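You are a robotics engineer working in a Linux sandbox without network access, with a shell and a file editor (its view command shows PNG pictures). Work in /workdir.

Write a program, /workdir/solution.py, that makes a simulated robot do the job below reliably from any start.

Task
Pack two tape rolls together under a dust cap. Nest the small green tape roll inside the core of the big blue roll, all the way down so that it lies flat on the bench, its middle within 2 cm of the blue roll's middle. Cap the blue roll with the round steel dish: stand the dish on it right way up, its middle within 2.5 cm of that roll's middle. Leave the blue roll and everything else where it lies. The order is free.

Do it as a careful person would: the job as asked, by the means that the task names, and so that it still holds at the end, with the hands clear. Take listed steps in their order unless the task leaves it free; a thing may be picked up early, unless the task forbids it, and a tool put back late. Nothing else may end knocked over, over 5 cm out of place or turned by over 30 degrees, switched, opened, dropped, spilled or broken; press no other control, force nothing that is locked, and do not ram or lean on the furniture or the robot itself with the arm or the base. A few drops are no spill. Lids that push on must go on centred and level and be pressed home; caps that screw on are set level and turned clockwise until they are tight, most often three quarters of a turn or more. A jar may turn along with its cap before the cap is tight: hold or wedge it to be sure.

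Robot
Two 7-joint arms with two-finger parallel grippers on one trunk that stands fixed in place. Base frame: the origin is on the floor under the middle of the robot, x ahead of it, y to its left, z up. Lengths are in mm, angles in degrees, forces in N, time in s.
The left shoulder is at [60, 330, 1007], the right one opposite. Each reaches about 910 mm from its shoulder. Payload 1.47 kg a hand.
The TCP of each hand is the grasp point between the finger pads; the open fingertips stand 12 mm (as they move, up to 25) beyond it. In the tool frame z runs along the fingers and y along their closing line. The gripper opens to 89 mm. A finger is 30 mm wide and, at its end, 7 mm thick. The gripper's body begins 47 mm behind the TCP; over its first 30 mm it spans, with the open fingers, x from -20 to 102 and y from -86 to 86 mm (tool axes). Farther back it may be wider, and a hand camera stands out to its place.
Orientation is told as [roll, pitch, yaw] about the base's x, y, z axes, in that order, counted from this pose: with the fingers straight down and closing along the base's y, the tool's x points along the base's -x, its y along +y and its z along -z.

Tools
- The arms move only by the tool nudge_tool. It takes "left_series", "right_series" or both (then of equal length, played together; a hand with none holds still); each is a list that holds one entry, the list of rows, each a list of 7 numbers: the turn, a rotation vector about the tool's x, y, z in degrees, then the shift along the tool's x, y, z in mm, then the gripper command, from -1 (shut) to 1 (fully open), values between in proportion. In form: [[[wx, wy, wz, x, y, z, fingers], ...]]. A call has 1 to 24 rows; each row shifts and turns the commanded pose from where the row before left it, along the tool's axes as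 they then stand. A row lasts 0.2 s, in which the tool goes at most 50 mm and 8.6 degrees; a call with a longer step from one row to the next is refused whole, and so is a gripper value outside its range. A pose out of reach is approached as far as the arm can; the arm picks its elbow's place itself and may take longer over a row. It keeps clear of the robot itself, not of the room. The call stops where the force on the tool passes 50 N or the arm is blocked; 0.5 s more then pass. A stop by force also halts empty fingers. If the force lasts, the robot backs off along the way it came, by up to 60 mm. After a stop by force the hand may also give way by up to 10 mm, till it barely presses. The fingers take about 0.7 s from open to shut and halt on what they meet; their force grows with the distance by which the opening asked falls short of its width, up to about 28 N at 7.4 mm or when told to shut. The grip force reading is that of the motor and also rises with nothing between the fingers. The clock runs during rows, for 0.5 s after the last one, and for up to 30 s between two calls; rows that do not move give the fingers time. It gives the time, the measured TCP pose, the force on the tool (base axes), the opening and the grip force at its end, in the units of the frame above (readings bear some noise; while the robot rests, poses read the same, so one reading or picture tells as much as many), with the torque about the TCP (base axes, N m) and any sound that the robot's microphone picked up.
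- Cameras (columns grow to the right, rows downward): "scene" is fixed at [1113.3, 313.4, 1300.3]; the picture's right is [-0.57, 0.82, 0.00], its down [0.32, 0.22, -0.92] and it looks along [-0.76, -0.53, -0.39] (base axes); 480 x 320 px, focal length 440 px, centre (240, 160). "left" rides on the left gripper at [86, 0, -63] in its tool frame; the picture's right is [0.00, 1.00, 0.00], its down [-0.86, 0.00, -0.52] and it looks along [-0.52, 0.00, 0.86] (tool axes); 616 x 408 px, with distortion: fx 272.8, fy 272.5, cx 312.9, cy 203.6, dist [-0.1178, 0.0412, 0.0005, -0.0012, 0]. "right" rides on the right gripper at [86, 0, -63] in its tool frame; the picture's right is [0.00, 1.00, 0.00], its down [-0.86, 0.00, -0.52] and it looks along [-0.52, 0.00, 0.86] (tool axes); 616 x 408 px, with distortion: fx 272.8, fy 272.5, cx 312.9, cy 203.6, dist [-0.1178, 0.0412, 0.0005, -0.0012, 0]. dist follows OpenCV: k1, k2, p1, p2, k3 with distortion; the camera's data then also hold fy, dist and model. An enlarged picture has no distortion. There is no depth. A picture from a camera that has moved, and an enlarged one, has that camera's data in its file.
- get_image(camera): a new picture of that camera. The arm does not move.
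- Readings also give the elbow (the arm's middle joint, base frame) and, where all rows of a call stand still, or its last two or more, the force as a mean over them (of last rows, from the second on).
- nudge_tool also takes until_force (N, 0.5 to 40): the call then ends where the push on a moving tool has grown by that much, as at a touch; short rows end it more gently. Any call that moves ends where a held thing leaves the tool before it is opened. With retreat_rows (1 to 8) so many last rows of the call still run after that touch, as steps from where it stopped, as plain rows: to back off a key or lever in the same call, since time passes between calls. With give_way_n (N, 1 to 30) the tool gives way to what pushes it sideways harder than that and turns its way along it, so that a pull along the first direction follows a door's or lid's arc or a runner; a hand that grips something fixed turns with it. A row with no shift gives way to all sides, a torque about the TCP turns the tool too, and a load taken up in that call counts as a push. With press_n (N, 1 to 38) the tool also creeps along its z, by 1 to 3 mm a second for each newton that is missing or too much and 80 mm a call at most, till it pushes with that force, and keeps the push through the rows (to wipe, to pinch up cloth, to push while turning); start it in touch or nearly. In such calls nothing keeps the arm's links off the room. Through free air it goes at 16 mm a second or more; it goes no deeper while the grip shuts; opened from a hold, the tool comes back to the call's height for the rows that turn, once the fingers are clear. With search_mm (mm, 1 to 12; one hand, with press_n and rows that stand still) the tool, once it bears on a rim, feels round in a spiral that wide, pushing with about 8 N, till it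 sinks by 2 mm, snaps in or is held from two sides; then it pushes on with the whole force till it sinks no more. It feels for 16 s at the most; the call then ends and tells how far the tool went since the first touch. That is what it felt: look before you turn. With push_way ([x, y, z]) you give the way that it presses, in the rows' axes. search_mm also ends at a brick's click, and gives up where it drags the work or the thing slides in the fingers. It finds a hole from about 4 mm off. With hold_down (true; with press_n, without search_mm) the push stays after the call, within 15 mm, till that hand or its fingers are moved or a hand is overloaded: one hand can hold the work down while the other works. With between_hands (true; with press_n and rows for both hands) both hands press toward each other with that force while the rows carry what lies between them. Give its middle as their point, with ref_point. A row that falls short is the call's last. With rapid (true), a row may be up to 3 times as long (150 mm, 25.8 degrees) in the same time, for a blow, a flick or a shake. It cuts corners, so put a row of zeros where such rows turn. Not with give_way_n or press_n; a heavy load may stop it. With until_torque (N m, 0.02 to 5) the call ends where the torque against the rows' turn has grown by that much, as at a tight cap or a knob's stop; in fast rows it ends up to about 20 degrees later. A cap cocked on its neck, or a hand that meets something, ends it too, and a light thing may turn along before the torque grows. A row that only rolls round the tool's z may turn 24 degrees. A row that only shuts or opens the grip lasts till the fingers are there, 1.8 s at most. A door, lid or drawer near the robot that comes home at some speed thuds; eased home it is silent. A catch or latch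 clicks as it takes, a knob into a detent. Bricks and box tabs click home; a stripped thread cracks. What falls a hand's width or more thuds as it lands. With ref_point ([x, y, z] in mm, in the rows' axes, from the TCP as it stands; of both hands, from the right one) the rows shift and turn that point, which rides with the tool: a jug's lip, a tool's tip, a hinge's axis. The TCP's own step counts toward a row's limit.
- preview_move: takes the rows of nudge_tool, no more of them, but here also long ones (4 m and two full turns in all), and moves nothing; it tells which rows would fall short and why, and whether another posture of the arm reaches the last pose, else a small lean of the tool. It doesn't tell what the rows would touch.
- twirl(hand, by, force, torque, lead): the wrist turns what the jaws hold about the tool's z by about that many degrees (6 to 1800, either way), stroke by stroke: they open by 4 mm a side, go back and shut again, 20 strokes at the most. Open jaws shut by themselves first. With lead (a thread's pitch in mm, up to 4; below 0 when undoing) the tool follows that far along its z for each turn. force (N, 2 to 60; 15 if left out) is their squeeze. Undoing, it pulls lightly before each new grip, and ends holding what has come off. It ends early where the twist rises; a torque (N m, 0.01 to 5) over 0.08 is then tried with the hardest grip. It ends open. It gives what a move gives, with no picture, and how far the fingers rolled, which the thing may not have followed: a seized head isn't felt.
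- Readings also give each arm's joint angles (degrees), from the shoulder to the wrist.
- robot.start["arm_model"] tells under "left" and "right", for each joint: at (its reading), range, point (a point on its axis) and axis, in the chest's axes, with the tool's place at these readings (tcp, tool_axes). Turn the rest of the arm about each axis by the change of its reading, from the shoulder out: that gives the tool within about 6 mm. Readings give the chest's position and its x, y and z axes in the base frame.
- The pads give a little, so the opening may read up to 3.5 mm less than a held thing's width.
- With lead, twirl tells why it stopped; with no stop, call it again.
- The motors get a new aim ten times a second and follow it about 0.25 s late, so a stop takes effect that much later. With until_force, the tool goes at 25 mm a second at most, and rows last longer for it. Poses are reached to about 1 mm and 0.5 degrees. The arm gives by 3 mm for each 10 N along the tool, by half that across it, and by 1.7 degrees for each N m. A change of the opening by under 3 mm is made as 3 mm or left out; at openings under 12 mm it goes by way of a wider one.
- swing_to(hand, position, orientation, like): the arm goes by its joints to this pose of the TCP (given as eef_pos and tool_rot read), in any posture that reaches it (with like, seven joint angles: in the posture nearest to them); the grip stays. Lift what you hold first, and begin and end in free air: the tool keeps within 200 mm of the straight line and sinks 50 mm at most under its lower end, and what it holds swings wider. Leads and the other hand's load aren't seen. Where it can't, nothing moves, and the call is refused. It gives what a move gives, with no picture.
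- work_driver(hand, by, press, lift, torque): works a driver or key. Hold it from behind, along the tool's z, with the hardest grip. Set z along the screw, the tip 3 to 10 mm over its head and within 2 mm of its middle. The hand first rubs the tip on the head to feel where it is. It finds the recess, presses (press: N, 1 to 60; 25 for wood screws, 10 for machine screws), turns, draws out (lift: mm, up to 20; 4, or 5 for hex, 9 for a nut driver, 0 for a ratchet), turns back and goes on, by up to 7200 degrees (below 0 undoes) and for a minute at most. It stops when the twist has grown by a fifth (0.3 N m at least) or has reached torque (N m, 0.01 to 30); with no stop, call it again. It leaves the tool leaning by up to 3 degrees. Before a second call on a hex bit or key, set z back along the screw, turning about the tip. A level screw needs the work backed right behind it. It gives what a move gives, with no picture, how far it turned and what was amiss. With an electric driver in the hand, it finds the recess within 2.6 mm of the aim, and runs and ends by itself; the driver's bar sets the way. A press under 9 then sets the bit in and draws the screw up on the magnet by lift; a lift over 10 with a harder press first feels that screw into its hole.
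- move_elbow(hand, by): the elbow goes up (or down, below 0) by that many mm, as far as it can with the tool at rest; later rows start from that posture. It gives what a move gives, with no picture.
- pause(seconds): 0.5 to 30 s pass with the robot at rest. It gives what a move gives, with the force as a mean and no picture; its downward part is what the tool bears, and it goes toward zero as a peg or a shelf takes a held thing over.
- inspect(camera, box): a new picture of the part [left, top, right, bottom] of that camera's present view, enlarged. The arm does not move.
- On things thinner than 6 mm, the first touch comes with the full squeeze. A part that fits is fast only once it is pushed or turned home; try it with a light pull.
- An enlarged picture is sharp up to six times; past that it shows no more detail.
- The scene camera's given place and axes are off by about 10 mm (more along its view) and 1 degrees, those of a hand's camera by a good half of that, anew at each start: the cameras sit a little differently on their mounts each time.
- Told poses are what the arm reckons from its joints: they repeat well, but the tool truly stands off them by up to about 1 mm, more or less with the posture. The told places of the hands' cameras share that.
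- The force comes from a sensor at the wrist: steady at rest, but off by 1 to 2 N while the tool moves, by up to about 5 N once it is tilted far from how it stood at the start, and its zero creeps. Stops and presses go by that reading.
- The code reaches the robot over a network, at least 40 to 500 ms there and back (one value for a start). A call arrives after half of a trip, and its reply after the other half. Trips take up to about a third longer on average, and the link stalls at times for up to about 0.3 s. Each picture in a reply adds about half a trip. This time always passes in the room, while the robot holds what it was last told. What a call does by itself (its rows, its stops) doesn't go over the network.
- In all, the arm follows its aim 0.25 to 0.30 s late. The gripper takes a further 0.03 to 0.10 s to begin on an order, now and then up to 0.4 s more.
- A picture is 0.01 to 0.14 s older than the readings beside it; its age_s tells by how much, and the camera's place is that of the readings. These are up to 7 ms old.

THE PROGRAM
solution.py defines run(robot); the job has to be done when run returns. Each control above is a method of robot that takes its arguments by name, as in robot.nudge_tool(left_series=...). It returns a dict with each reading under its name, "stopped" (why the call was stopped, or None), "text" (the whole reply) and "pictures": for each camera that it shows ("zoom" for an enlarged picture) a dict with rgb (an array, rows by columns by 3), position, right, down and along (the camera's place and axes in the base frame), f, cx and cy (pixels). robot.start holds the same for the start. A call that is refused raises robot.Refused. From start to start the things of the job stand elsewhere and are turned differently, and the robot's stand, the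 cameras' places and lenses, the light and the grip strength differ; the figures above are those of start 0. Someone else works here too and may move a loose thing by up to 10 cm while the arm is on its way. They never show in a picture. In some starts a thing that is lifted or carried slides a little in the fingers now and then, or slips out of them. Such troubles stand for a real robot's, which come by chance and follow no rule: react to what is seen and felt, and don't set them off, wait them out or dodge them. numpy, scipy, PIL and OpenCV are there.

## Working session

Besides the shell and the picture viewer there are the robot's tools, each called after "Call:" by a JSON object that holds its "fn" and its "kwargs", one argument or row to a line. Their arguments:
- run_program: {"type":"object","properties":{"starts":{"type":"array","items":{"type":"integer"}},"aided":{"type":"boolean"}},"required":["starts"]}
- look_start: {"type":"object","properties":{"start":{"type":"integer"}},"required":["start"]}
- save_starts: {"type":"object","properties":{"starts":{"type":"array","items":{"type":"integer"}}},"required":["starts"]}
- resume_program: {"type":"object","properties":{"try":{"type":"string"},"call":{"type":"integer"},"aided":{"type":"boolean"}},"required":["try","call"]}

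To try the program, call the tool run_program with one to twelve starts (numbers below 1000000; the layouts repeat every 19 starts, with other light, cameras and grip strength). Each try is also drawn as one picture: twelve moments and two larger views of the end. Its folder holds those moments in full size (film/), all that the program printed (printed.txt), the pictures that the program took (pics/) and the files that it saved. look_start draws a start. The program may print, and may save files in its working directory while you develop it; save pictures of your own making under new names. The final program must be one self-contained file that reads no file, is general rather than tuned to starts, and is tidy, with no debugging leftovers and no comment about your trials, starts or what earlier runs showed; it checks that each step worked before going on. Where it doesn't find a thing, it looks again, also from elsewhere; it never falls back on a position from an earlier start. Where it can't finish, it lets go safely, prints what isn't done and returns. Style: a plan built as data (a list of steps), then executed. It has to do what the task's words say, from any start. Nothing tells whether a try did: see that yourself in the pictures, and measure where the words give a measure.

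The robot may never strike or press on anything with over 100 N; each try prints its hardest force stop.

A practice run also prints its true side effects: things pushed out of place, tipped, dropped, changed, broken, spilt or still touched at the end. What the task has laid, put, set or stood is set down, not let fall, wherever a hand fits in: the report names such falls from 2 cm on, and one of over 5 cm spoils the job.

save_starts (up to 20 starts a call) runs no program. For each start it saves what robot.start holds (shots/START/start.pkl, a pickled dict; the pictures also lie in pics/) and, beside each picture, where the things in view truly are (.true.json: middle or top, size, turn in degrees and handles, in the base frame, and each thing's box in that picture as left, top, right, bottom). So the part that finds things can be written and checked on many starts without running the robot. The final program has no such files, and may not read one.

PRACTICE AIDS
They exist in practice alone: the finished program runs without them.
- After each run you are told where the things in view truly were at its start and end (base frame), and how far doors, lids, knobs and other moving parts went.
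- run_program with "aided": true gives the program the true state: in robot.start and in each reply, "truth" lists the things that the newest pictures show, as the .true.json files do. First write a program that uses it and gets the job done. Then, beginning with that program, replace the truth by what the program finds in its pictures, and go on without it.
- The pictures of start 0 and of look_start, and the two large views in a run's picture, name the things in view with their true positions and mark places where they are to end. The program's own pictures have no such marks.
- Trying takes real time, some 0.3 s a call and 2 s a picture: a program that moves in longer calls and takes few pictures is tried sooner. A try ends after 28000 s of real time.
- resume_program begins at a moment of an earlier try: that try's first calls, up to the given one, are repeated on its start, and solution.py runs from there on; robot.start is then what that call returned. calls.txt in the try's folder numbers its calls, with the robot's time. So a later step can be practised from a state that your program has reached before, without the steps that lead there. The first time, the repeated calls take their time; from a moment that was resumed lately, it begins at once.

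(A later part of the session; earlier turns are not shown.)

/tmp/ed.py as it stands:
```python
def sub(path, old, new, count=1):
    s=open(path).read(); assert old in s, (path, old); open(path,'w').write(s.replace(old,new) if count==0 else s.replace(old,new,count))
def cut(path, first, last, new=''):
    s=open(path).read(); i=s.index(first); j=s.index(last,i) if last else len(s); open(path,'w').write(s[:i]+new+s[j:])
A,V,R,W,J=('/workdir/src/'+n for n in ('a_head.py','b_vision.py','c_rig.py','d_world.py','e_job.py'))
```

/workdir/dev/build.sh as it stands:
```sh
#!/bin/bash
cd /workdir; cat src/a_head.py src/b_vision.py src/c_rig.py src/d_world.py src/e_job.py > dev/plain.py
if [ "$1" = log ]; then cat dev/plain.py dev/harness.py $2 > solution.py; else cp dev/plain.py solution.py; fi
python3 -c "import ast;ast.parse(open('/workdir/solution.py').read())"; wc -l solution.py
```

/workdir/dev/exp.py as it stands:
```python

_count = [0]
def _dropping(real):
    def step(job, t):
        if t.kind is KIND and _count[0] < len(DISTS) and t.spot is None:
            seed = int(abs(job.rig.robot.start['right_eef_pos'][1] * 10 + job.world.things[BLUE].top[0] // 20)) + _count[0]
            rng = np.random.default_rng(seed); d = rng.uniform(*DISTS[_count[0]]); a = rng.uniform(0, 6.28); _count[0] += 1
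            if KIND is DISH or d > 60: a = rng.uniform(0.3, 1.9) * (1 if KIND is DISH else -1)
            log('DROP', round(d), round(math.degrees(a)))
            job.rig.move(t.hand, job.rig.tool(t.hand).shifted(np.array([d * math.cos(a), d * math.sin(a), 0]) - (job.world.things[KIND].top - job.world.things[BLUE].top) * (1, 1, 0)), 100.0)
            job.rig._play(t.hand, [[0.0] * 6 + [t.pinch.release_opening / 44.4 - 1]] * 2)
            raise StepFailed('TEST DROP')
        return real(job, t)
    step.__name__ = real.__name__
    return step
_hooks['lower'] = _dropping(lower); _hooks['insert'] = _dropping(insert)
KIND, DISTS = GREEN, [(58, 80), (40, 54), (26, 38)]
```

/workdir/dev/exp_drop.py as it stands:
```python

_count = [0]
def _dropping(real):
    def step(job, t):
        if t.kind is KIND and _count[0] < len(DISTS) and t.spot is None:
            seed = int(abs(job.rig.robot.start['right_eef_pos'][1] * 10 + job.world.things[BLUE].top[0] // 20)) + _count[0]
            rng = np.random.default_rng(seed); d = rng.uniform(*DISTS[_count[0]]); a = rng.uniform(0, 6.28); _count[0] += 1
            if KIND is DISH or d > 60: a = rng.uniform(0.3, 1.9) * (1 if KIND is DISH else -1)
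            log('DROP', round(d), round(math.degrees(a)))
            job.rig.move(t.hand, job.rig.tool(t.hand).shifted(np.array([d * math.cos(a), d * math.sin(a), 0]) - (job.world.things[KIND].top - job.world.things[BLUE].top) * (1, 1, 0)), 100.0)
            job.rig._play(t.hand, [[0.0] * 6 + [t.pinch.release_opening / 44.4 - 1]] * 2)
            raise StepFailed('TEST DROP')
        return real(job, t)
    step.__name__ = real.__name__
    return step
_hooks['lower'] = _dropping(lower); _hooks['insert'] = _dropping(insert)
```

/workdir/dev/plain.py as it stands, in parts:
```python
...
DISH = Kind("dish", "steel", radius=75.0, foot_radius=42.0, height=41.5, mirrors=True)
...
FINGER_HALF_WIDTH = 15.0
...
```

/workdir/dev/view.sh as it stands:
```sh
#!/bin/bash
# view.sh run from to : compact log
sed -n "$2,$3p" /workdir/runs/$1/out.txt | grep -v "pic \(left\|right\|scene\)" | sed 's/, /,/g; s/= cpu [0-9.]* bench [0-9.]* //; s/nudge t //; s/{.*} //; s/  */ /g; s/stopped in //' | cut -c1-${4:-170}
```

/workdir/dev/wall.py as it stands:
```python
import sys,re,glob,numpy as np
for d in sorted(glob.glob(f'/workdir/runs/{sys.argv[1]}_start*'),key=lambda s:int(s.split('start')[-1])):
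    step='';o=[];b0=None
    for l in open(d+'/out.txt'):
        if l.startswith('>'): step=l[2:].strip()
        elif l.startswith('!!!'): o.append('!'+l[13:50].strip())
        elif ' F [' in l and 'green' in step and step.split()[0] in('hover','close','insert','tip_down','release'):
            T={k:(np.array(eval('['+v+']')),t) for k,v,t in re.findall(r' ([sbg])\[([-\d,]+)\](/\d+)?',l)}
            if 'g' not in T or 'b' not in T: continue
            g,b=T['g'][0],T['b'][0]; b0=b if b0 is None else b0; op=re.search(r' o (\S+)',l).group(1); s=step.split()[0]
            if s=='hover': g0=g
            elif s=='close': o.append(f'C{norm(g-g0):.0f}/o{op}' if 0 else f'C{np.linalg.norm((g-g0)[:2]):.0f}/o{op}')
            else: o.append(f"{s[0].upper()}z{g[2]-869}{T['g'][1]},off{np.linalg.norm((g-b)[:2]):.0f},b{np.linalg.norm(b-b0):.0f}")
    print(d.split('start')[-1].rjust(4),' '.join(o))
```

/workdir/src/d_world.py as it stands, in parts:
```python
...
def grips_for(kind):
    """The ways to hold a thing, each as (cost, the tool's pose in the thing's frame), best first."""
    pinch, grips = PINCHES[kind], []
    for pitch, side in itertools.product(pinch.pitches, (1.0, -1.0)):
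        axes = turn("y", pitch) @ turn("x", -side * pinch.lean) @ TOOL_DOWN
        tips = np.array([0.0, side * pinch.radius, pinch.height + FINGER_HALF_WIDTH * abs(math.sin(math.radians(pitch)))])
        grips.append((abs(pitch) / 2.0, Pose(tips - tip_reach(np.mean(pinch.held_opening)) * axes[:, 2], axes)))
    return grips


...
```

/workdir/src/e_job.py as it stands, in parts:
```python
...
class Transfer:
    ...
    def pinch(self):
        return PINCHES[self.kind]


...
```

```bash
cd /workdir; python3 - <<'EOF'
exec(open('/tmp/ed.py').read())
cut(W,'        tips = np.array([0.0, side * pinch.radius','        grips.append((abs(pitch)','''        height = pinch.height + FINGER_HALF_WIDTH * abs(axes[0, 2])
        tips = np.array([axes[0, 2] * (kind.height - height) / 2.0, side * pinch.radius, height])
''')
EOF
(cat dev/exp_drop.py; cat <<'EOF'
KIND, DISTS = DISH, [(25, 60)]
_best = best_transfer; _denied = set()
def best_transfer(arms, world, kind, spot=None):
    if spot is None and kind not in _denied: _denied.add(kind); return None
    return _best(arms, world, kind, spot)
EOF
) > dev/exp.py; dev/build.sh log dev/exp.py
```

```text
1368 solution.py
```

Call:
{"fn": "run_program", "kwargs": {
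  "starts": [38,41,59],
  "aided": true
}}

```text
start 38: the program ran to its end; ended at 211 s after 155 calls; force stops 0; side effects: insulating tape is still touched; picture: runs/021_start38/film.png
truly, at the start (base frame, mm): insulating tape middle [522.0, -286.0, 869.0], turned 17.0 degrees; bench front top [620.0, 175.0, 860.0], turned -90.0 degrees; parts dish middle [630.0, 59.0, 881.0], turned -1.0 degrees; masking tape middle [661.0, -270.0, 872.0], turned -90.0 degrees; insulating tape middle [660.0, -398.0, 869.0], turned -90.0 degrees
truly, at the end (base frame, mm): insulating tape middle [401.0, -465.0, 1107.0], turned 20.0 degrees; bench front top [620.0, 175.0, 860.0], turned -90.0 degrees; parts dish middle [630.0, 59.0, 881.0], turned -1.0 degrees; masking tape middle [661.0, -270.0, 872.0], turned -90.0 degrees; insulating tape middle [660.0, -398.0, 869.0], turned -90.0 degrees
truly, parts that move: servo horn turns from -62 (shut) to 62 (open) degrees: 20 at the start, 20 to 20 on the way, 20 at the end; aileron trim knob turns from -90 (shut) to 90 (open) degrees: -0 at the start, -0 to -0 on the way, -0 at the end; transmitter switch turns from -12 (shut) to 12 (open) degrees: -12 at the start, -12 to -12 on the way, -12 at the end; aileron stick turns from 0 (shut) to 25 (open) degrees: 0 at the start, 0 to 0 on the way, 0 at the end; flap lever turns from -25 (shut) to 25 (open) degrees: -25 at the start, -25 to -25 on the way, -25 at the end; tester switch turns from -12 (shut) to 12 (open) degrees: -12 at the start, -12 to -12 on the way, -12 at the end; tester knob turns from -120 (shut) to 120 (open) degrees: -0 at the start, -0 to -0 on the way, -0 at the end; bench scale tare button slides from 0 (shut) to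 2 (open) mm: -0 at the start, -0 to -0 on the way, -0 at the end
Setback: the green roll does not show where it should.
Setback: not found: green roll.
Setback: not found: green roll.
Setback: not found: green roll.
Setback: not found: green roll.
Setback: not found: green roll.
Setback: not found: green roll.
Not done: the green roll is not nested in the blue roll.
Not done: the dish does not cap the blue roll.

start 41: the program ran to its end; ended at 380 s after 238 calls; force stops 0; side effects: masking tape tipped; masking tape on the floor; insulating tape on the floor; masking tape was pushed out of place; picture: runs/021_start41/film.png
truly, at the start (base frame, mm): insulating tape middle [664.0, -39.0, 869.0], turned -6.0 degrees; bench front top [570.0, 175.0, 860.0], turned -90.0 degrees; parts dish middle [547.0, 256.0, 881.0], turned 11.0 degrees; masking tape middle [486.0, 38.0, 872.0], turned -90.0 degrees; vice jaw middle [449.0, -880.0, 930.0], slid to 0.0 (shut 0.0, open 80.0); vice screw bar middle [375.0, -880.0, 906.0], turned to 0.0 degrees (shut 0.0, open -200.0); bench scale tare button middle [739.0, -620.0, 879.0], slid to -0.0 (shut 0.0, open 2.0)
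truly, at the end (base frame, mm): insulating tape middle [661.0, -96.0, 9.0], turned -59.0 degrees; bench front top [570.0, 175.0, 860.0], turned -90.0 degrees; parts dish middle [571.0, 191.0, 881.0], turned 12.0 degrees; insulating tape middle [610.0, -200.0, 869.0], turned -90.0 degrees
truly, parts that move: vice jaw slides from 0 (shut) to 80 (open) mm: 0 at the start, 0 to 0 on the way, 0 at the end; vice screw bar turns from 0 (shut) to -200 (open) degrees: 0 at the start, 0 to 0 on the way, 0 at the end; bench scale tare button slides from 0 (shut) to 2 (open) mm: -0 at the start, -0 to -0 on the way, -0 at the end; transmitter switch turns from -12 (shut) to 12 (open) degrees: -12 at the start, -12 to -12 on the way, -12 at the end; flap lever turns from -25 (shut) to 25 (open) degrees: -25 at the start, -25 to -25 on the way, -25 at the end; aileron trim knob turns from -90 (shut) to 90 (open) degrees: -0 at the start, -0 to -0 on the way, -0 at the end; aileron stick turns from 0 (shut) to 25 (open) degrees: 0 at the start, 0 to 0 on the way, 0 at the end; servo horn turns from -62 (shut) to 62 (open) degrees: 20 at the start, 20 to 20 on the way, 20 at the end
Setback: the blue roll does not show where it should.
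Setback: not found: blue roll.
Setback: not found: blue roll.
Setback: not found: blue roll.
Setback: not found: blue roll.
Setback: not found: blue roll.
Setback: not found: blue roll.
Setback: not found: blue roll.
Not done: the dish does not cap the blue roll.

start 59: the program ran to its end; ended at 216 s after 155 calls; force stops 0; side effects: insulating tape on the floor; insulating tape was dropped, not set down; insulating tape was let fall 105 cm into its place; picture: runs/021_start59/film.png
truly, at the start (base frame, mm): insulating tape middle [541.0, -94.0, 869.0], turned 88.0 degrees; bench front top [620.0, 175.0, 860.0], turned -90.0 degrees; parts dish middle [625.0, 284.0, 881.0], turned -44.0 degrees; masking tape middle [704.0, -65.0, 872.0], turned -90.0 degrees
truly, at the end (base frame, mm): insulating tape middle [506.0, -376.0, 9.0], turned 155.0 degrees; bench front top [620.0, 175.0, 860.0], turned -90.0 degrees; parts dish middle [625.0, 284.0, 881.0], turned -44.0 degrees; masking tape middle [704.0, -65.0, 872.0], turned -90.0 degrees; insulating tape middle [660.0, -409.0, 869.0], turned -90.0 degrees
truly, parts that move: transmitter switch turns from -12 (shut) to 12 (open) degrees: -12 at the start, -12 to -12 on the way, -12 at the end; aileron trim knob turns from -90 (shut) to 90 (open) degrees: -0 at the start, -0 to -0 on the way, -0 at the end; flap lever turns from -25 (shut) to 25 (open) degrees: -25 at the start, -25 to -25 on the way, -25 at the end; aileron stick turns from 0 (shut) to 25 (open) degrees: 0 at the start, 0 to 0 on the way, 0 at the end; servo horn turns from -62 (shut) to 62 (open) degrees: 20 at the start, 20 to 20 on the way, 20 at the end; tester switch turns from -12 (shut) to 12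 (open) degrees: -12 at the start, -12 to -12 on the way, -12 at the end; tester knob turns from -120 (shut) to 120 (open) degrees: -0 at the start, -0 to -0 on the way, -0 at the end
Setback: the green roll does not show where it should.
Setback: not found: green roll.
Setback: not found: green roll.
Setback: not found: green roll.
Setback: not found: green roll.
Setback: not found: green roll.
Setback: not found: green roll.
Not done: the green roll is not nested in the blue roll.
Not done: the dish does not cap the blue roll.
```

```bash
cd /workdir; for s in 38 59; do n=$(grep -n '^!!!' runs/021_start$s/out.txt | head -1 | cut -d: -f1); dev/view.sh 021_start$s $((n-19)) $((n+4)) 150 | sed 's/ s\[[0-9,]*\]//; s/| s [^|]*|/|/' | grep -v "^ |"; echo; done; python3 dev/wall.py 021 | cut -c1-200; grep -n "^>\|^!!!" runs/021_start41/out.txt | head -50 | cut -c1-28 | tr '\n' ' '
```

```text
 20 36.3 r [507.9,-360.3,893.2] [0,0,-60] F [-0.1,-0.2,-0.3] o 20.5 28.1 b[661,-270,872] g[525,-350,870] ["row 13 (right hand): TOUCH; t
> release right green roll
 21 37.5 r [507.0,-359.7,893.0] [0,0,-60] F [0.1,-0.3,-0.2] o 26.0 0.0 b[661,-270,872] g[527,-348,870] 
 22 38.7 r [507.7,-359.6,920.8] [0,0,-60] F [0.0,-0.1,0.0] o 26.0 0.1 b[661,-270,872] g[527,-348,897] 
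> confirm right green roll
> rise right green roll
 24 40.3 r [507.2,-360.1,1034.4] [0,0,-60] F [0.0,-0.3,-0.5] o 26.0 0.0 b[661,-270,872] g[527,-348,1011] 
> make_room right green roll
> approach right green roll
 25 swing t 41.5 r [545.9,-338.6,1049.4] [0,0,-60] F [-0.2,0.2,-0.5] o 25.7 0.0 b[661,-270,872] g[565,-327,1026] 
 26 42.7 r [545.7,-338.8,1049.3] [0,0,-60] F [0.1,-0.2,-0.3] o 33.5 0.0 b[661,-270,872] g[569,-325,1026] 
!!! Setback: the green roll does not show where it should.
> let_go
> survey

 20 36.7 r [581.3,-194.4,892.6] [0,0,-45] F [-0.7,-0.1,0.5] o 20.8 27.8 b[704,-65,872] g[595,-180,870] ["row 13 (right hand): TOUCH; th
> release right green roll
 21 37.9 r [581.3,-194.4,892.4] [0,0,-45] F [-0.3,-0.1,-0.2] o 25.9 0.1 b[704,-65,872] g[597,-178,870] 
 22 39.2 r [580.7,-194.6,919.4] [0,0,-45] F [-0.3,0.1,-0.5] o 25.9 0.0 b[704,-65,872] g[596,-178,896] 
> confirm right green roll
> rise right green roll
 24 40.9 r [581.1,-195.0,1034.6] [0,0,-45] F [-0.1,-0.3,-0.2] o 25.9 0.0 b[704,-65,872] g[597,-178,1012] 
> make_room right green roll
> approach right green roll
 25 swing t 43.4 r [595.1,-158.6,1049.8] [0,-6,0] F [-0.3,-0.5,-0.5] o 25.9 0.2 b[704,-65,872] g[597,-135,1027]/6 
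 26 44.7 r [594.8,-158.3,1050.2] [0,-6,0] F [-0.4,-0.5,-0.3] o 33.9 0.0 b[704,-65,872] g[597,-131,1028]/6 
!!! Setback: the green roll does not show where it should.
> let_go
> survey

  38 C1/o20.5 Rz1,off155,b0 Rz28,off155,b0 !the green roll does not show where it !not found: green roll. !not found: green roll. !not found: green roll. !not found: green roll. !not found: green roll
  41 C1/o20.8 Rz0,off174,b0 Rz0,off174,b0 C1/o21.2 Iz9/3,off6,b0 Tz5/8,off6,b0 Rz0,off5,b0 Rz0,off5,b0 !the blue roll does not show where it !not found: blue roll. !not found: blue roll. !not found: b
  59 C1/o20.8 Rz1,off156,b0 Rz27,off156,b0 !the green roll does not show where it !not found: green roll. !not found: green roll. !not found: green roll. !not found: green roll. !not found: green roll
1:> survey 9:> make_room right green ro 12:> approach right green ro 17:> hover right green roll 21:> descend right green rol 26:> close right green roll 29:> lift right green roll 33:> carry right green roll 37:> align right green roll 41:> lower right green roll 44:> release right green rol 48:> confirm right green rol 51:> rise right green roll 54:> make_room left green ro 57:> approach left green rol 62:> hover left green roll 66:> descend left green roll 70:> close left green roll 73:> lift left green roll 77:> carry left green roll 81:> align left green roll 85:> insert left green roll 89:> tip_down left green rol 92:> release left green roll 96:> confirm left green roll 99:> rise left green roll 102:> make_room left dish 104:> approach left dish 109:> hover left dish 113:> descend left dish 117:> close left dish 120:> lift left dish 124:> carry left dish 128:> align left dish 132:> lower left dish 135:> release left dish 139:> confirm left dish 142:> rise left dish 145:> make_room right dish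 148:> approach right dish 153:> hover right dish 157:> descend right dish 161:> close right dish 164:> lift right dish 168:> carry right dish 172:> align right dish 176:!!! Setback: the blue ro 177:> let_go 185:> survey 208:!!! Setback: not found:  
```

```bash
cd /workdir; dev/view.sh 021_start41 148 184 190 | sed 's/ g\[[0-9,]*\]//; s/| g [^|]*$//'
```

```text
> approach right dish
 70 swing t 117.0 r [536.3,122.3,1027.9] [20,0,-30] F [-0.3,0.7,-0.5] o 26.0 0.1 s[573,183,881] b[486,38,872] 
 71 119.6 r [536.0,124.9,1026.8] [20,0,-30] F [-0.1,0.7,-0.5] o 29.2 0.2 s[573,183,881] b[486,38,872] 
 | s [-1.7 0.8 0.6] t0 s1.00 | b [-0.5 0.3 1.4] t0 s0.93 
> hover right dish
 73 122.9 r [549.2,101.9,939.2] [20,0,-15] F [-0.4,0.5,-0.4] o 29.2 0.1 s[573,183,881] b[486,38,872] 
 | s [-0.8 0.5 0.6] t0 s0.94 | b [-0.5 0.3 1.4] t0 s0.93 
> descend right dish
 75 126.7 r [553.6,114.5,896.4] [20,0,-15] F [0.2,0.5,-0.6] o 29.2 0.0 s[573,183,881] b[486,38,872] 
 | s [-0.4 -0. 0.6] t0 s0.67 | b [-0.5 0.3 1.4] t0 s0.93 
> close right dish
 77 130.7 r [553.3,114.7,896.8] [20,0,-15] F [0.1,1.0,-0.3] o 4.8 26.3 s[573,183,881] b[486,38,872] 
 | s [-0.4 -0. 0.6] t0 s0.67 | b [-0.5 0.3 1.4] t0 s0.93 
> lift right dish
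 78 132.4 r [553.5,114.8,941.1] [20,0,-15] F [-0.1,-0.3,-3.8] o 11.2 7.7 s[572,180,906]/15 b[486,38,872] 
 | s [-51.8 3.5 18.1] t10 s0.33 | b [-0.5 0.3 1.4] t0 s0.93 
> carry right dish
 80 135.1 r [528.3,98.0,927.3] [24,-9,-30] F [-0.4,1.0,-0.2] o 3.6 26.0 s[570,164,886]/7 b[486,38,872] 
 | s [-54.6 11.6 38.6] t0 s0.00 | b [1. 0.1 1.4] t0 s0.54 
> align right dish
 82 140.2 r [499.1,-38.7,927.1] [24,-9,-30] F [0.2,1.5,-0.4] o 3.6 25.3 s[541,27,886]/7 b[332,-111,33]/158 g[663,-98,10]/179 ['heard: thud']
 | s [ 0.7 5.8 15.7] t13 s0.31 | b [129. 140.1 844.4] t0 s0.54 
!!! Setback: the blue roll does not show where it should.
> let_go
 85 143.9 r [499.4,-38.9,940.6] [24,-9,-30] F [-0.1,1.5,-0.4] o 4.0 26.1 s[542,25,896]/9 b[355,-80,12]/180 g[661,-96,9]/180 
 86 146.6 r [552.8,114.6,942.1] [20,0,-16] F [-0.1,0.1,-0.8] o 4.0 26.2 s[569,186,891]/12 b[355,-80,12]/180 g[661,-96,9]/180 
 87 149.2 r [553.7,114.7,918.9] [21,-1,-15] F [-0.4,0.3,-0.6] o 2.8 25.2 s[572,191,883]/3 b[355,-80,12]/180 g[661,-96,9]/180 ["row 9 (right hand): TOUCH; the commanded pose now lies on the r
 88 151.4 r [553.1,114.4,918.0] [20,0,-15] F [-0.1,0.6,-0.5] o 24.0 0.0 s[571,191,881] b[355,-80,12]/180 g[661,-96,9]/180 
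 89 153.1 r [548.9,99.7,959.7] [20,0,-15] F [-0.1,0.3,-0.7] o 24.0 0.1 s[571,191,881] b[355,-80,12]/180 g[661,-96,9]/180 
 90 154.6 r [548.6,99.3,1040.3] [20,0,-16] F [-0.3,0.5,-0.9] o 24.0 0.0 s[571,191,881] b[355,-80,12]/180 g[661,-96,9]/180 
 | s [ -29.3 -158.2 20.7] t13 s0.31 | b [132. 118.1 861.4] t0 s0.54 
```

```bash
cd /workdir && ls -la . src dev dev/src_across && wc -l src/* dev/src_across/* && cat dev/build.sh && cat /tmp/ed.py
```

```text
.:
total 96
drwxr-xr-x  8 agent agent  4096 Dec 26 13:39 .
drwxr-xr-x 22 root  root   4096 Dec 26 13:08 ..
drwxr-xr-x  3 agent agent  4096 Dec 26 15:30 dev
drwxr-xr-x  2 agent agent  4096 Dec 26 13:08 pics
drwxr-xr-x 63 agent agent  4096 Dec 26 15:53 runs
drwxr-xr-x 22 agent agent  4096 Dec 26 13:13 shots
-rw-r--r--  1 agent agent 63400 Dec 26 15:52 solution.py
drwxr-xr-x  2 agent agent  4096 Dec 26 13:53 src
drwxr-xr-x  3 agent agent  4096 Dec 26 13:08 start0

dev:
total 180
drwxr-xr-x 3 agent agent  4096 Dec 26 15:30 .
drwxr-xr-x 8 agent agent  4096 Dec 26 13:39 ..
-rwxr-xr-x 1 agent agent   316 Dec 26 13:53 build.sh
-rw-r--r-- 1 agent agent   780 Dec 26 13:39 data.py
-rw-r--r-- 1 agent agent   958 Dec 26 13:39 ev1.py
-rw-r--r-- 1 agent agent  1142 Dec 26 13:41 ev2.py
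-rw-r--r-- 1 agent agent  1006 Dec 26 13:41 ev3.py
-rw-r--r-- 1 agent agent  1242 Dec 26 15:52 exp.py
-rw-r--r-- 1 agent agent  1005 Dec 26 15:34 exp_drop.py
-rw-r--r-- 1 agent agent  3542 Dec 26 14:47 harness.py
-rw-r--r-- 1 agent agent  2903 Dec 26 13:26 head.py
-rw-r--r-- 1 agent agent  1559 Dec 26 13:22 kin.py
-rw-r--r-- 1 agent agent  1668 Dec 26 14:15 lib.py
-rw-r--r-- 1 agent agent  1664 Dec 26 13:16 lib0.py
-rw-r--r-- 1 agent agent  1897 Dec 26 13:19 meas.py
-rw-r--r-- 1 agent agent  1270 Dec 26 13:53 off1.py
-rw-r--r-- 1 agent agent  1445 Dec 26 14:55 off2.py
-rw-r--r-- 1 agent agent 58616 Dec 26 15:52 plain.py
-rw-r--r-- 1 agent agent   440 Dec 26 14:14 pp.py
-rw-r--r-- 1 agent agent   471 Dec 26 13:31 show2.py
drwxr-xr-x 2 agent agent  4096 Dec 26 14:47 src_across
-rw-r--r-- 1 agent agent  1826 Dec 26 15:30 summ.py
-rw-r--r-- 1 agent agent   418 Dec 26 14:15 t1.py
-rw-r--r-- 1 agent agent   620 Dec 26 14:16 t2.py
-rw-r--r-- 1 agent agent   735 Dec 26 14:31 t3.py
-rw-r--r-- 1 agent agent  1528 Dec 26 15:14 t4.py
-rw-r--r-- 1 agent agent  5537 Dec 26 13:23 v1.py
-rw-r--r-- 1 agent agent  1167 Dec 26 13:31 v2.py
-rwxr-xr-x 1 agent agent   252 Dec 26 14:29 view.sh
-rw-r--r-- 1 agent agent  1042 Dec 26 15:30 wall.py

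dev/src_across:
total 76
drwxr-xr-x 2 agent agent  4096 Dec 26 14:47 .
drwxr-xr-x 3 agent agent  4096 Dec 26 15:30 ..
-rw-r--r-- 1 agent agent  4264 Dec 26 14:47 a_head.py
-rw-r--r-- 1 agent agent 11646 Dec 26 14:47 b_vision.py
-rw-r--r-- 1 agent agent  9099 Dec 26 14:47 c_rig.py
-rw-r--r-- 1 agent agent 16889 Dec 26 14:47 d_world.py
-rw-r--r-- 1 agent agent 15677 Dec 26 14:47 e_job.py

src:
total 76
drwxr-xr-x 2 agent agent  4096 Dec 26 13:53 .
drwxr-xr-x 8 agent agent  4096 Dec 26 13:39 ..
-rw-r--r-- 1 agent agent  4407 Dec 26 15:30 a_head.py
-rw-r--r-- 1 agent agent 11682 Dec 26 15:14 b_vision.py
-rw-r--r-- 1 agent agent  8668 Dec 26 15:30 c_rig.py
-rw-r--r-- 1 agent agent 17684 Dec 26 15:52 d_world.py
-rw-r--r-- 1 agent agent 16175 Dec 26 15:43 e_job.py
   144 src/a_head.py
   226 src/b_vision.py
   176 src/c_rig.py
   353 src/d_world.py
   393 src/e_job.py
   141 dev/src_across/a_head.py
   225 dev/src_across/b_vision.py
   183 dev/src_across/c_rig.py
   345 dev/src_across/d_world.py
   372 dev/src_across/e_job.py
  2558 total
#!/bin/bash
cd /workdir; cat src/a_head.py src/b_vision.py src/c_rig.py src/d_world.py src/e_job.py > dev/plain.py
if [ "$1" = log ]; then cat dev/plain.py dev/harness.py $2 > solution.py; else cp dev/plain.py solution.py; fi
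python3 -c "import ast;ast.parse(open('/workdir/solution.py').read())"; wc -l solution.py
def sub(path, old, new, count=1):
    s=open(path).read(); assert old in s, (path, old); open(path,'w').write(s.replace(old,new) if count==0 else s.replace(old,new,count))
def cut(path, first, last, new=''):
    s=open(path).read(); i=s.index(first); j=s.index(last,i) if last else len(s); open(path,'w').write(s[:i]+new+s[j:])
A,V,R,W,J=('/workdir/src/'+n for n in ('a_head.py','b_vision.py','c_rig.py','d_world.py','e_job.py'))
```

```bash
cd /workdir && cat src/a_head.py src/b_vision.py
```

```text
"""Nest the green tape roll in the blue one and cap the blue roll with the steel dish.

The program looks at the bench, writes a plan (a list of steps) for what is still
to do and executes it. Each step checks its own result; when one fails, the hand
lets go safely and a new plan is made from a fresh look.
Lengths are in mm, angles in degrees, forces in N.
"""
import itertools
import math
from collections.abc import Callable
from contextlib import suppress
from dataclasses import dataclass, field, replace

import cv2
import numpy as np
from scipy.ndimage import map_coordinates, maximum_filter
from scipy.optimize import least_squares
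from scipy.spatial.transform import Rotation

UP = np.array([0.0, 0.0, 1.0])
TOOL_DOWN = np.diag([-1.0, 1.0, -1.0])
HANDS = ("left", "right")
SIDES = {"left": 1.0, "right": -1.0}


@dataclass(frozen=True)
class Kind:
    """The shape and colour of a round thing.

    Core is the radius where its colour ends inside. A mirroring side shows no colour of its own.
    """
    name: str
    colour: str
    radius: float
    foot_radius: float
    height: float
    core: float = 0.0
    mirrors: bool = False


GREEN = Kind("green roll", "green", radius=31.0, foot_radius=31.0, height=19.0, core=20.4)
BLUE = Kind("blue roll", "blue", radius=56.0, foot_radius=56.0, height=25.0, core=41.1)
DISH = Kind("dish", "steel", radius=75.0, foot_radius=42.0, height=41.5, mirrors=True)

FULL_OPENING = 88.8
FINGER_HALF_WIDTH = 15.0
FINGER_THICKNESS = 7.0
# A rib runs along each finger's back; it begins this far behind the tip and makes the finger this thick.
RIB_START = 8.0
RIB_THICKNESS = 13.0


# ---------------------------------------------------------------- geometry

def norm(vector):
    return float(np.linalg.norm(vector))


def unit(vector):
    return np.asarray(vector, float) / norm(vector)


def turn(axis, degrees):
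    return Rotation.from_euler(axis, degrees, degrees=True).as_matrix()


def upright_to(axis):
    """The smallest rotation that takes the vertical to the given axis."""
    return Rotation.align_vectors([axis], [UP])[0].as_matrix()


def circle(count):
    angles = np.linspace(0.0, 2.0 * math.pi, count, endpoint=False)
    return np.column_stack([np.cos(angles), np.sin(angles)])


DIRECTIONS = circle(72)


def tip_reach(opening):
    """How far the fingertips stand beyond the TCP; they swing forward on their links as they close."""
    link, open_offset = 55.0, 35.5
    offset = open_offset - (FULL_OPENING - opening) / 2.0
    return 12.0 + math.sqrt(link ** 2 - offset ** 2) - math.sqrt(link ** 2 - open_offset ** 2)


@dataclass
class Pose:
    position: np.ndarray
    axes: np.ndarray

    def to_base(self, points):
        return np.asarray(points) @ self.axes.T + self.position

    def from_base(self, points):
        return (np.asarray(points) - self.position) @ self.axes

    def shifted(self, shift):
        return Pose(self.position + shift, self.axes)


@dataclass
class Thing:
    """A round thing somewhere: the middle of its top face, its axis, and how it was seen (how well, from how far)."""
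    kind: Kind
    top: np.ndarray
    axis: np.ndarray = field(default_factory=UP.copy)
    support: float = 0.0
    distance: float = 0.0

    @property
    def foot(self):
        return self.top - self.kind.height * self.axis

    @property
    def middle(self):
        return self.top - self.kind.height / 2.0 * self.axis

    @property
    def tilt(self):
        return math.degrees(math.acos(min(1.0, self.axis[2])))

    @property
    def lowest(self):
        return self.foot[2] - self.kind.foot_radius * norm(self.axis[:2])

    @property
    def highest(self):
        return self.top[2] + self.kind.radius * norm(self.axis[:2])

    def ring(self, radius, depth=0.0):
        first = unit(np.cross(self.axis, (0.0, 1.0, 0.0) if abs(self.axis[1]) < 0.9 else (1.0, 0.0, 0.0)))
        return self.top - depth * self.axis + radius * DIRECTIONS @ np.array([first, np.cross(self.axis, first)])

    def offset_from(self, other):
        return norm((self.middle - other.middle)[:2])

    def shift_from(self, other):
        """About how far its rim lies from where it did in the other sighting."""
        return math.hypot(norm(self.top - other.top), self.kind.radius * norm(self.axis - other.axis))


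def levelled(thing):
    return replace(thing, top=thing.middle + thing.kind.height / 2.0 * UP, axis=UP)


# ---------------------------------------------------------------- vision

BENCH_HUE = np.array([0.29, -0.35])


class View:
    """One picture, its camera, and the colour edges in it.

    Image points are kept as ideal pixels: undistorted and counted from the picture's centre.
    """

    def __init__(self, picture, camera_shift=0.0):
        self.position = np.asarray(picture["position"], float) + camera_shift
        self.axes = np.array([picture["right"], picture["down"], picture["along"]], float).T
        self.focal = float(picture["f"])
        self.matrix = np.array([[self.focal, 0.0, picture["cx"] - 0.5],
                                [0.0, picture.get("fy", self.focal), picture["cy"] - 0.5],
                                [0.0, 0.0, 1.0]])
        self.distortion = np.asarray(picture.get("dist", np.zeros(5)), float)
        rgb = self._balanced(cv2.GaussianBlur(picture["rgb"].astype(np.float32), (0, 0), 0.8))
        red, green, blue = rgb.transpose(2, 0, 1)
        total = red + green + blue + 30.0
        self.brightness = total / 3.0 - 10.0
        self.warmth = (red - blue) / total
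        self.warm = (self.warmth > 0.05) & (red > green)
        self.scores = {
            "green": (green - np.maximum(red, blue)) / total - 0.03,
            "blue": (blue - np.maximum(red, green)) / total - 0.04,
            "steel": 0.085 - np.abs(self.warmth - 0.025),
        }
        logs = np.log(rgb + 4.0)
        self.wood = np.abs(logs[..., [0, 2]] - logs[..., [1]] - BENCH_HUE).max(axis=2) < 0.17
        self._edges = {}

    @staticmethod
    def _balanced(rgb):
        """Takes out the colour cast, going by the wood of the bench."""
        logs = np.log(rgb[::4, ::4].reshape(-1, 3) + 4.0)
        hue = logs[:, [0, 2]] - logs[:, [1]]
        wood = (np.abs(hue - BENCH_HUE).max(axis=1) < 0.2) & (logs[:, 1] > math.log(45.0))
        if wood.sum() < 300:
            return rgb
        red, blue = np.exp(BENCH_HUE - np.median(hue[wood], axis=0))
        return rgb * np.array([red, 1.0, blue], np.float32)

    def project(self, points):
        local = (points - self.position) @ self.axes
        return self.focal * local[..., :2] / np.maximum(local[..., 2:], 1.0)

    def to_pixels(self, ideal):
        x, y = ideal[..., 0] / self.focal, ideal[..., 1] / self.focal
        k1, k2, p1, p2, k3 = self.distortion
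        r2 = x * x + y * y
        radial = 1.0 + r2 * (k1 + r2 * (k2 + r2 * k3))
        bent = np.stack([x * radial + 2.0 * p1 * x * y + p2 * (r2 + 2.0 * x * x),
                         y * radial + 2.0 * p2 * x * y + p1 * (r2 + 2.0 * y * y)], axis=-1)
        return bent * np.diag(self.matrix)[:2] + self.matrix[:2, 2]

    def to_ideal(self, pixels):
        if not len(pixels):
            return np.zeros((0, 2))
        points = np.asarray(pixels, float).reshape(-1, 1, 2)
        return self.focal * cv2.undistortPoints(points, self.matrix, self.distortion)[:, 0]

    def rays(self, ideal):
        return np.column_stack([ideal / self.focal, np.ones(len(ideal))]) @ self.axes.T

    def on_plane(self, ideal, height):
        rays = self.rays(ideal)
        return self.position + rays * ((height - self.position[2]) / np.minimum(rays[:, 2:], -1e-3))

    @staticmethod
    def sample(image, pixels, outside=0.0):
        return map_coordinates(image.astype(np.float32), [pixels[..., 1], pixels[..., 0]], order=1, cval=outside)

    def edges(self, colour):
        """Points and outward normals where that colour borders on wood or cardboard."""
        if colour not in self._edges:
            score = self.scores[colour]
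            down, across = np.gradient(cv2.GaussianBlur(score, (0, 0), 0.8))
            steepness = np.hypot(across, down)
            rise_down, rise_across = np.gradient(steepness)
            crest = rise_across * across + rise_down * down
            crossings = []
            for step, first, second in (((1, 0), crest[:, :-1], crest[:, 1:]), ((0, 1), crest[:-1], crest[1:])):
                rows, columns = np.nonzero((first * second < 0.0) & (steepness[:len(first), :first.shape[1]] > 0.008))
                share = first[rows, columns] / (first[rows, columns] - second[rows, columns])
                crossings.append(np.column_stack([columns, rows]) + share[:, None] * step)
            pixels = np.vstack(crossings)
            normals = -np.column_stack([self.sample(across, pixels), self.sample(down, pixels)])
            normals /= np.linalg.norm(normals, axis=1, keepdims=True) + 1e-9
            inside, outside = (self.sample(score, pixels + reach * normals) for reach in (-2.5, 2.5))
            keep = ((inside > 0.02) & (outside < 0.0) & (inside - outside > 0.04)
                    & (self.sample(self.warm, pixels + 2.5 * normals) > 0.5))
            points = self.to_ideal(pixels[keep])
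            self._edges[colour] = points, self.to_ideal(pixels[keep] + normals[keep]) - points
        return self._edges[colour]


def outside_of(outline, points):
    """Signed distance of points from a convex outline, and the index of the direction it is taken in."""
    gaps = points @ DIRECTIONS.T - (outline @ DIRECTIONS.T).max(axis=0)
    return gaps.max(axis=1), gaps.argmax(axis=1)


def edge_gaps(view, thing, points):
    """Signed distance of points from the thing's coloured region, with the side of it that they are nearest to.

    Sides 0 to 71 go round the outline, sides 72 to 143 round the core.
    """
    kind = thing.kind
    outline = np.vstack([thing.ring(kind.radius, depth) for depth in ((0.0,) if kind.mirrors else (0.0, kind.height))])
    gap, side = outside_of(view.project(outline), points)
    if not kind.core:
        return gap, side
    facing = (view.position - thing.top) @ thing.axis > 0.0
    core_gap, core_side = outside_of(view.project(thing.ring(kind.core, 0.0 if facing else kind.height)), points)
    at_core = -core_gap > gap
    return np.where(at_core, -core_gap, gap), np.where(at_core, core_side + len(DIRECTIONS), side)


def matching_edges(view, thing, gate, agreement=0.75):
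    """The edge points within the gate (pixels) of the thing's contours that face the right way."""
    points, normals = view.edges(thing.kind.colour)
    gaps, sides = edge_gaps(view, thing, points)
    expected = np.vstack([DIRECTIONS, -DIRECTIONS])[sides]
    near = (np.abs(gaps) < gate) & ((expected * normals).sum(axis=1) > agreement * np.linalg.norm(normals, axis=1))
    return points[near], sides[near]


SLIDE, LEVEL, FREE = 2, 4, 6


def fit_thing(view, seed, freedom=LEVEL):
    """Moves the seed until its contours lie on the picture's edges.

    SLIDE keeps its height and tilt, LEVEL only its tilt, FREE neither.
    The result's support is the share of its contours that the picture bears out.
    """
    kind, frame = seed.kind, upright_to(seed.axis)
    per_mm = view.focal / norm(seed.top - view.position)

    def unpack(values):
        """The thing, and by how many pixels blur has spread its colour (only a roll's two contours tell)."""
        values = np.pad(values, (0, FREE - freedom))
        axis = frame @ unit([*values[4:] / kind.radius, 1.0])
        return Thing(kind, seed.top + values[:3], axis), 1.5 * math.tanh(values[3]) * bool(kind.core)

    def misfit(values, points):
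        thing, spread = unpack(values)
        return np.append(edge_gaps(view, thing, points)[0] - spread, values[3:4])

    values = np.zeros(freedom)
    for gate in (9.0 * per_mm, 4.0 * per_mm, 2.0 * per_mm):
        points = matching_edges(view, unpack(values)[0], max(gate, 2.0))[0]
        if len(points) < 12:
            return unpack(values)[0]
        values = least_squares(misfit, values, args=(points[::len(points) // 250 + 1],), loss="cauchy",
                               f_scale=max(gate / 3.0, 0.7), max_nfev=20, xtol=1e-3, ftol=1e-4).x
    thing, spread = unpack(values)
    if kind.core and thing.axis[2] < 0.0:
        thing = Thing(kind, thing.foot, -thing.axis)
    sides = matching_edges(view, thing, max(0.8 * per_mm, 0.8) + abs(spread), agreement=0.98)[1]
    thing.distance = norm(thing.top - view.position)
    thing.support = len(np.unique(sides // 2)) / (len(DIRECTIONS) / (1.0 if kind.core else 2.0))
    return thing


def tilted_seeds(thing, tilts):
    """The thing tipped about its middle by each of the tilts, in six directions."""
    frame = upright_to(thing.axis)
    axes = [frame @ turn("z", heading) @ turn("x", tilt) @ UP for tilt in tilts for heading in range(0, 360, 60)]
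    return [Thing(thing.kind, thing.middle + thing.kind.height / 2.0 * axis, axis) for axis in axes]


def level_seeds(view, kind, top_height, count=3, cell=3.0):
    """Likely places of a level thing whose top is at that height: its edges vote for its middle."""
    points, normals = view.edges(kind.colour)
    along = normals @ [[0.0, 1.0], [-1.0, 0.0]]
    spots = view.on_plane(points, top_height)[:, :2]
    outward = (view.on_plane(points + along, top_height)[:, :2] - spots) @ [[0.0, 1.0], [-1.0, 0.0]]
    outward *= np.sign(((view.on_plane(points + normals, top_height)[:, :2] - spots) * outward).sum(axis=1))[:, None]
    length = np.linalg.norm(outward, axis=1)
    outward /= length[:, None] + 1e-9
    votes = np.vstack([spots - kind.radius * outward] + [spots + kind.core * outward] * bool(kind.core))
    weights = np.resize(np.minimum(length, 4.0), len(votes))
    limits = (np.arange(150.0, 1000.0, cell), np.arange(-1000.0, 1000.0, cell))
    tally = cv2.GaussianBlur(np.histogram2d(*votes.T, bins=limits, weights=weights)[0], (0, 0), 0.05 * kind.radius / cell + 0.7)
    peaks = np.argwhere((tally == maximum_filter(tally, 9)) & (tally > 0.3 * tally.max()))
    peaks = sorted(peaks, key=lambda peak: -tally[tuple(peak)])[:count]
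    return [Thing(kind, np.array([limits[0][i] + cell / 2.0, limits[1][j] + cell / 2.0, top_height])) for i, j in peaks]


def fingertip_contour(opening):
    """Point pairs along the fingertips' contours as the hand's camera sees them (tool frame), dark side first."""
    rounded_off = 1.3
    half, tip = FINGER_HALF_WIDTH, tip_reach(opening) - rounded_off
    pad, back = opening / 2.0, opening / 2.0 + FINGER_THICKNESS
    strokes = (((half, back, tip - 15.0), (half, back, tip - 1.0), (0.0, 1.0, 0.0), 10),
               ((half, back - 0.7, tip), (half, pad + 2.5, tip), (0.0, 0.0, 1.0), 8),
               ((half - 3.0, pad, tip), (3.0 - half, pad, tip), (0.0, -1.0, 0.0), 12),
               ((-half, pad, tip - 3.0), (-half, pad, tip - 22.0), (0.0, -1.0, 0.0), 8))
    points = np.vstack([np.linspace(first, last, count) for first, last, _, count in strokes])
    outward = np.vstack([np.tile(way, (count, 1)) for _, _, way, count in strokes])
    pairs = np.stack([points - 0.7 * outward, points + 0.7 * outward])
    return np.concatenate([pairs, pairs * (1.0, -1.0, 1.0)], axis=1)


def camera_mount_error(shots):
    """How far a hand's camera sits off its told place (tool frame), from where its fingertips show.

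    Each shot is a view, the tool's pose and the opening.
    """
    best = np.zeros(3)
    for span, step in ((13.5, 1.5), (1.5, 0.25)):
        offsets = best + np.array(list(itertools.product(np.arange(-span, span + step / 2.0, step), repeat=3)))
        contrast = np.zeros(len(offsets))
        for view, tool, opening in shots:
            contour = fingertip_contour(opening)[:, None] - offsets[None, :, None]
            darkness = 1.0 / (1.0 + (view.brightness / 70.0) ** 2)
            inner, outer = view.sample(darkness, view.to_pixels(view.project(tool.to_base(contour))))
            contrast += np.sqrt(np.maximum(inner - outer, 0.0) + 0.02).sum(axis=1)
        best = offsets[contrast.argmax()]
    return best
```

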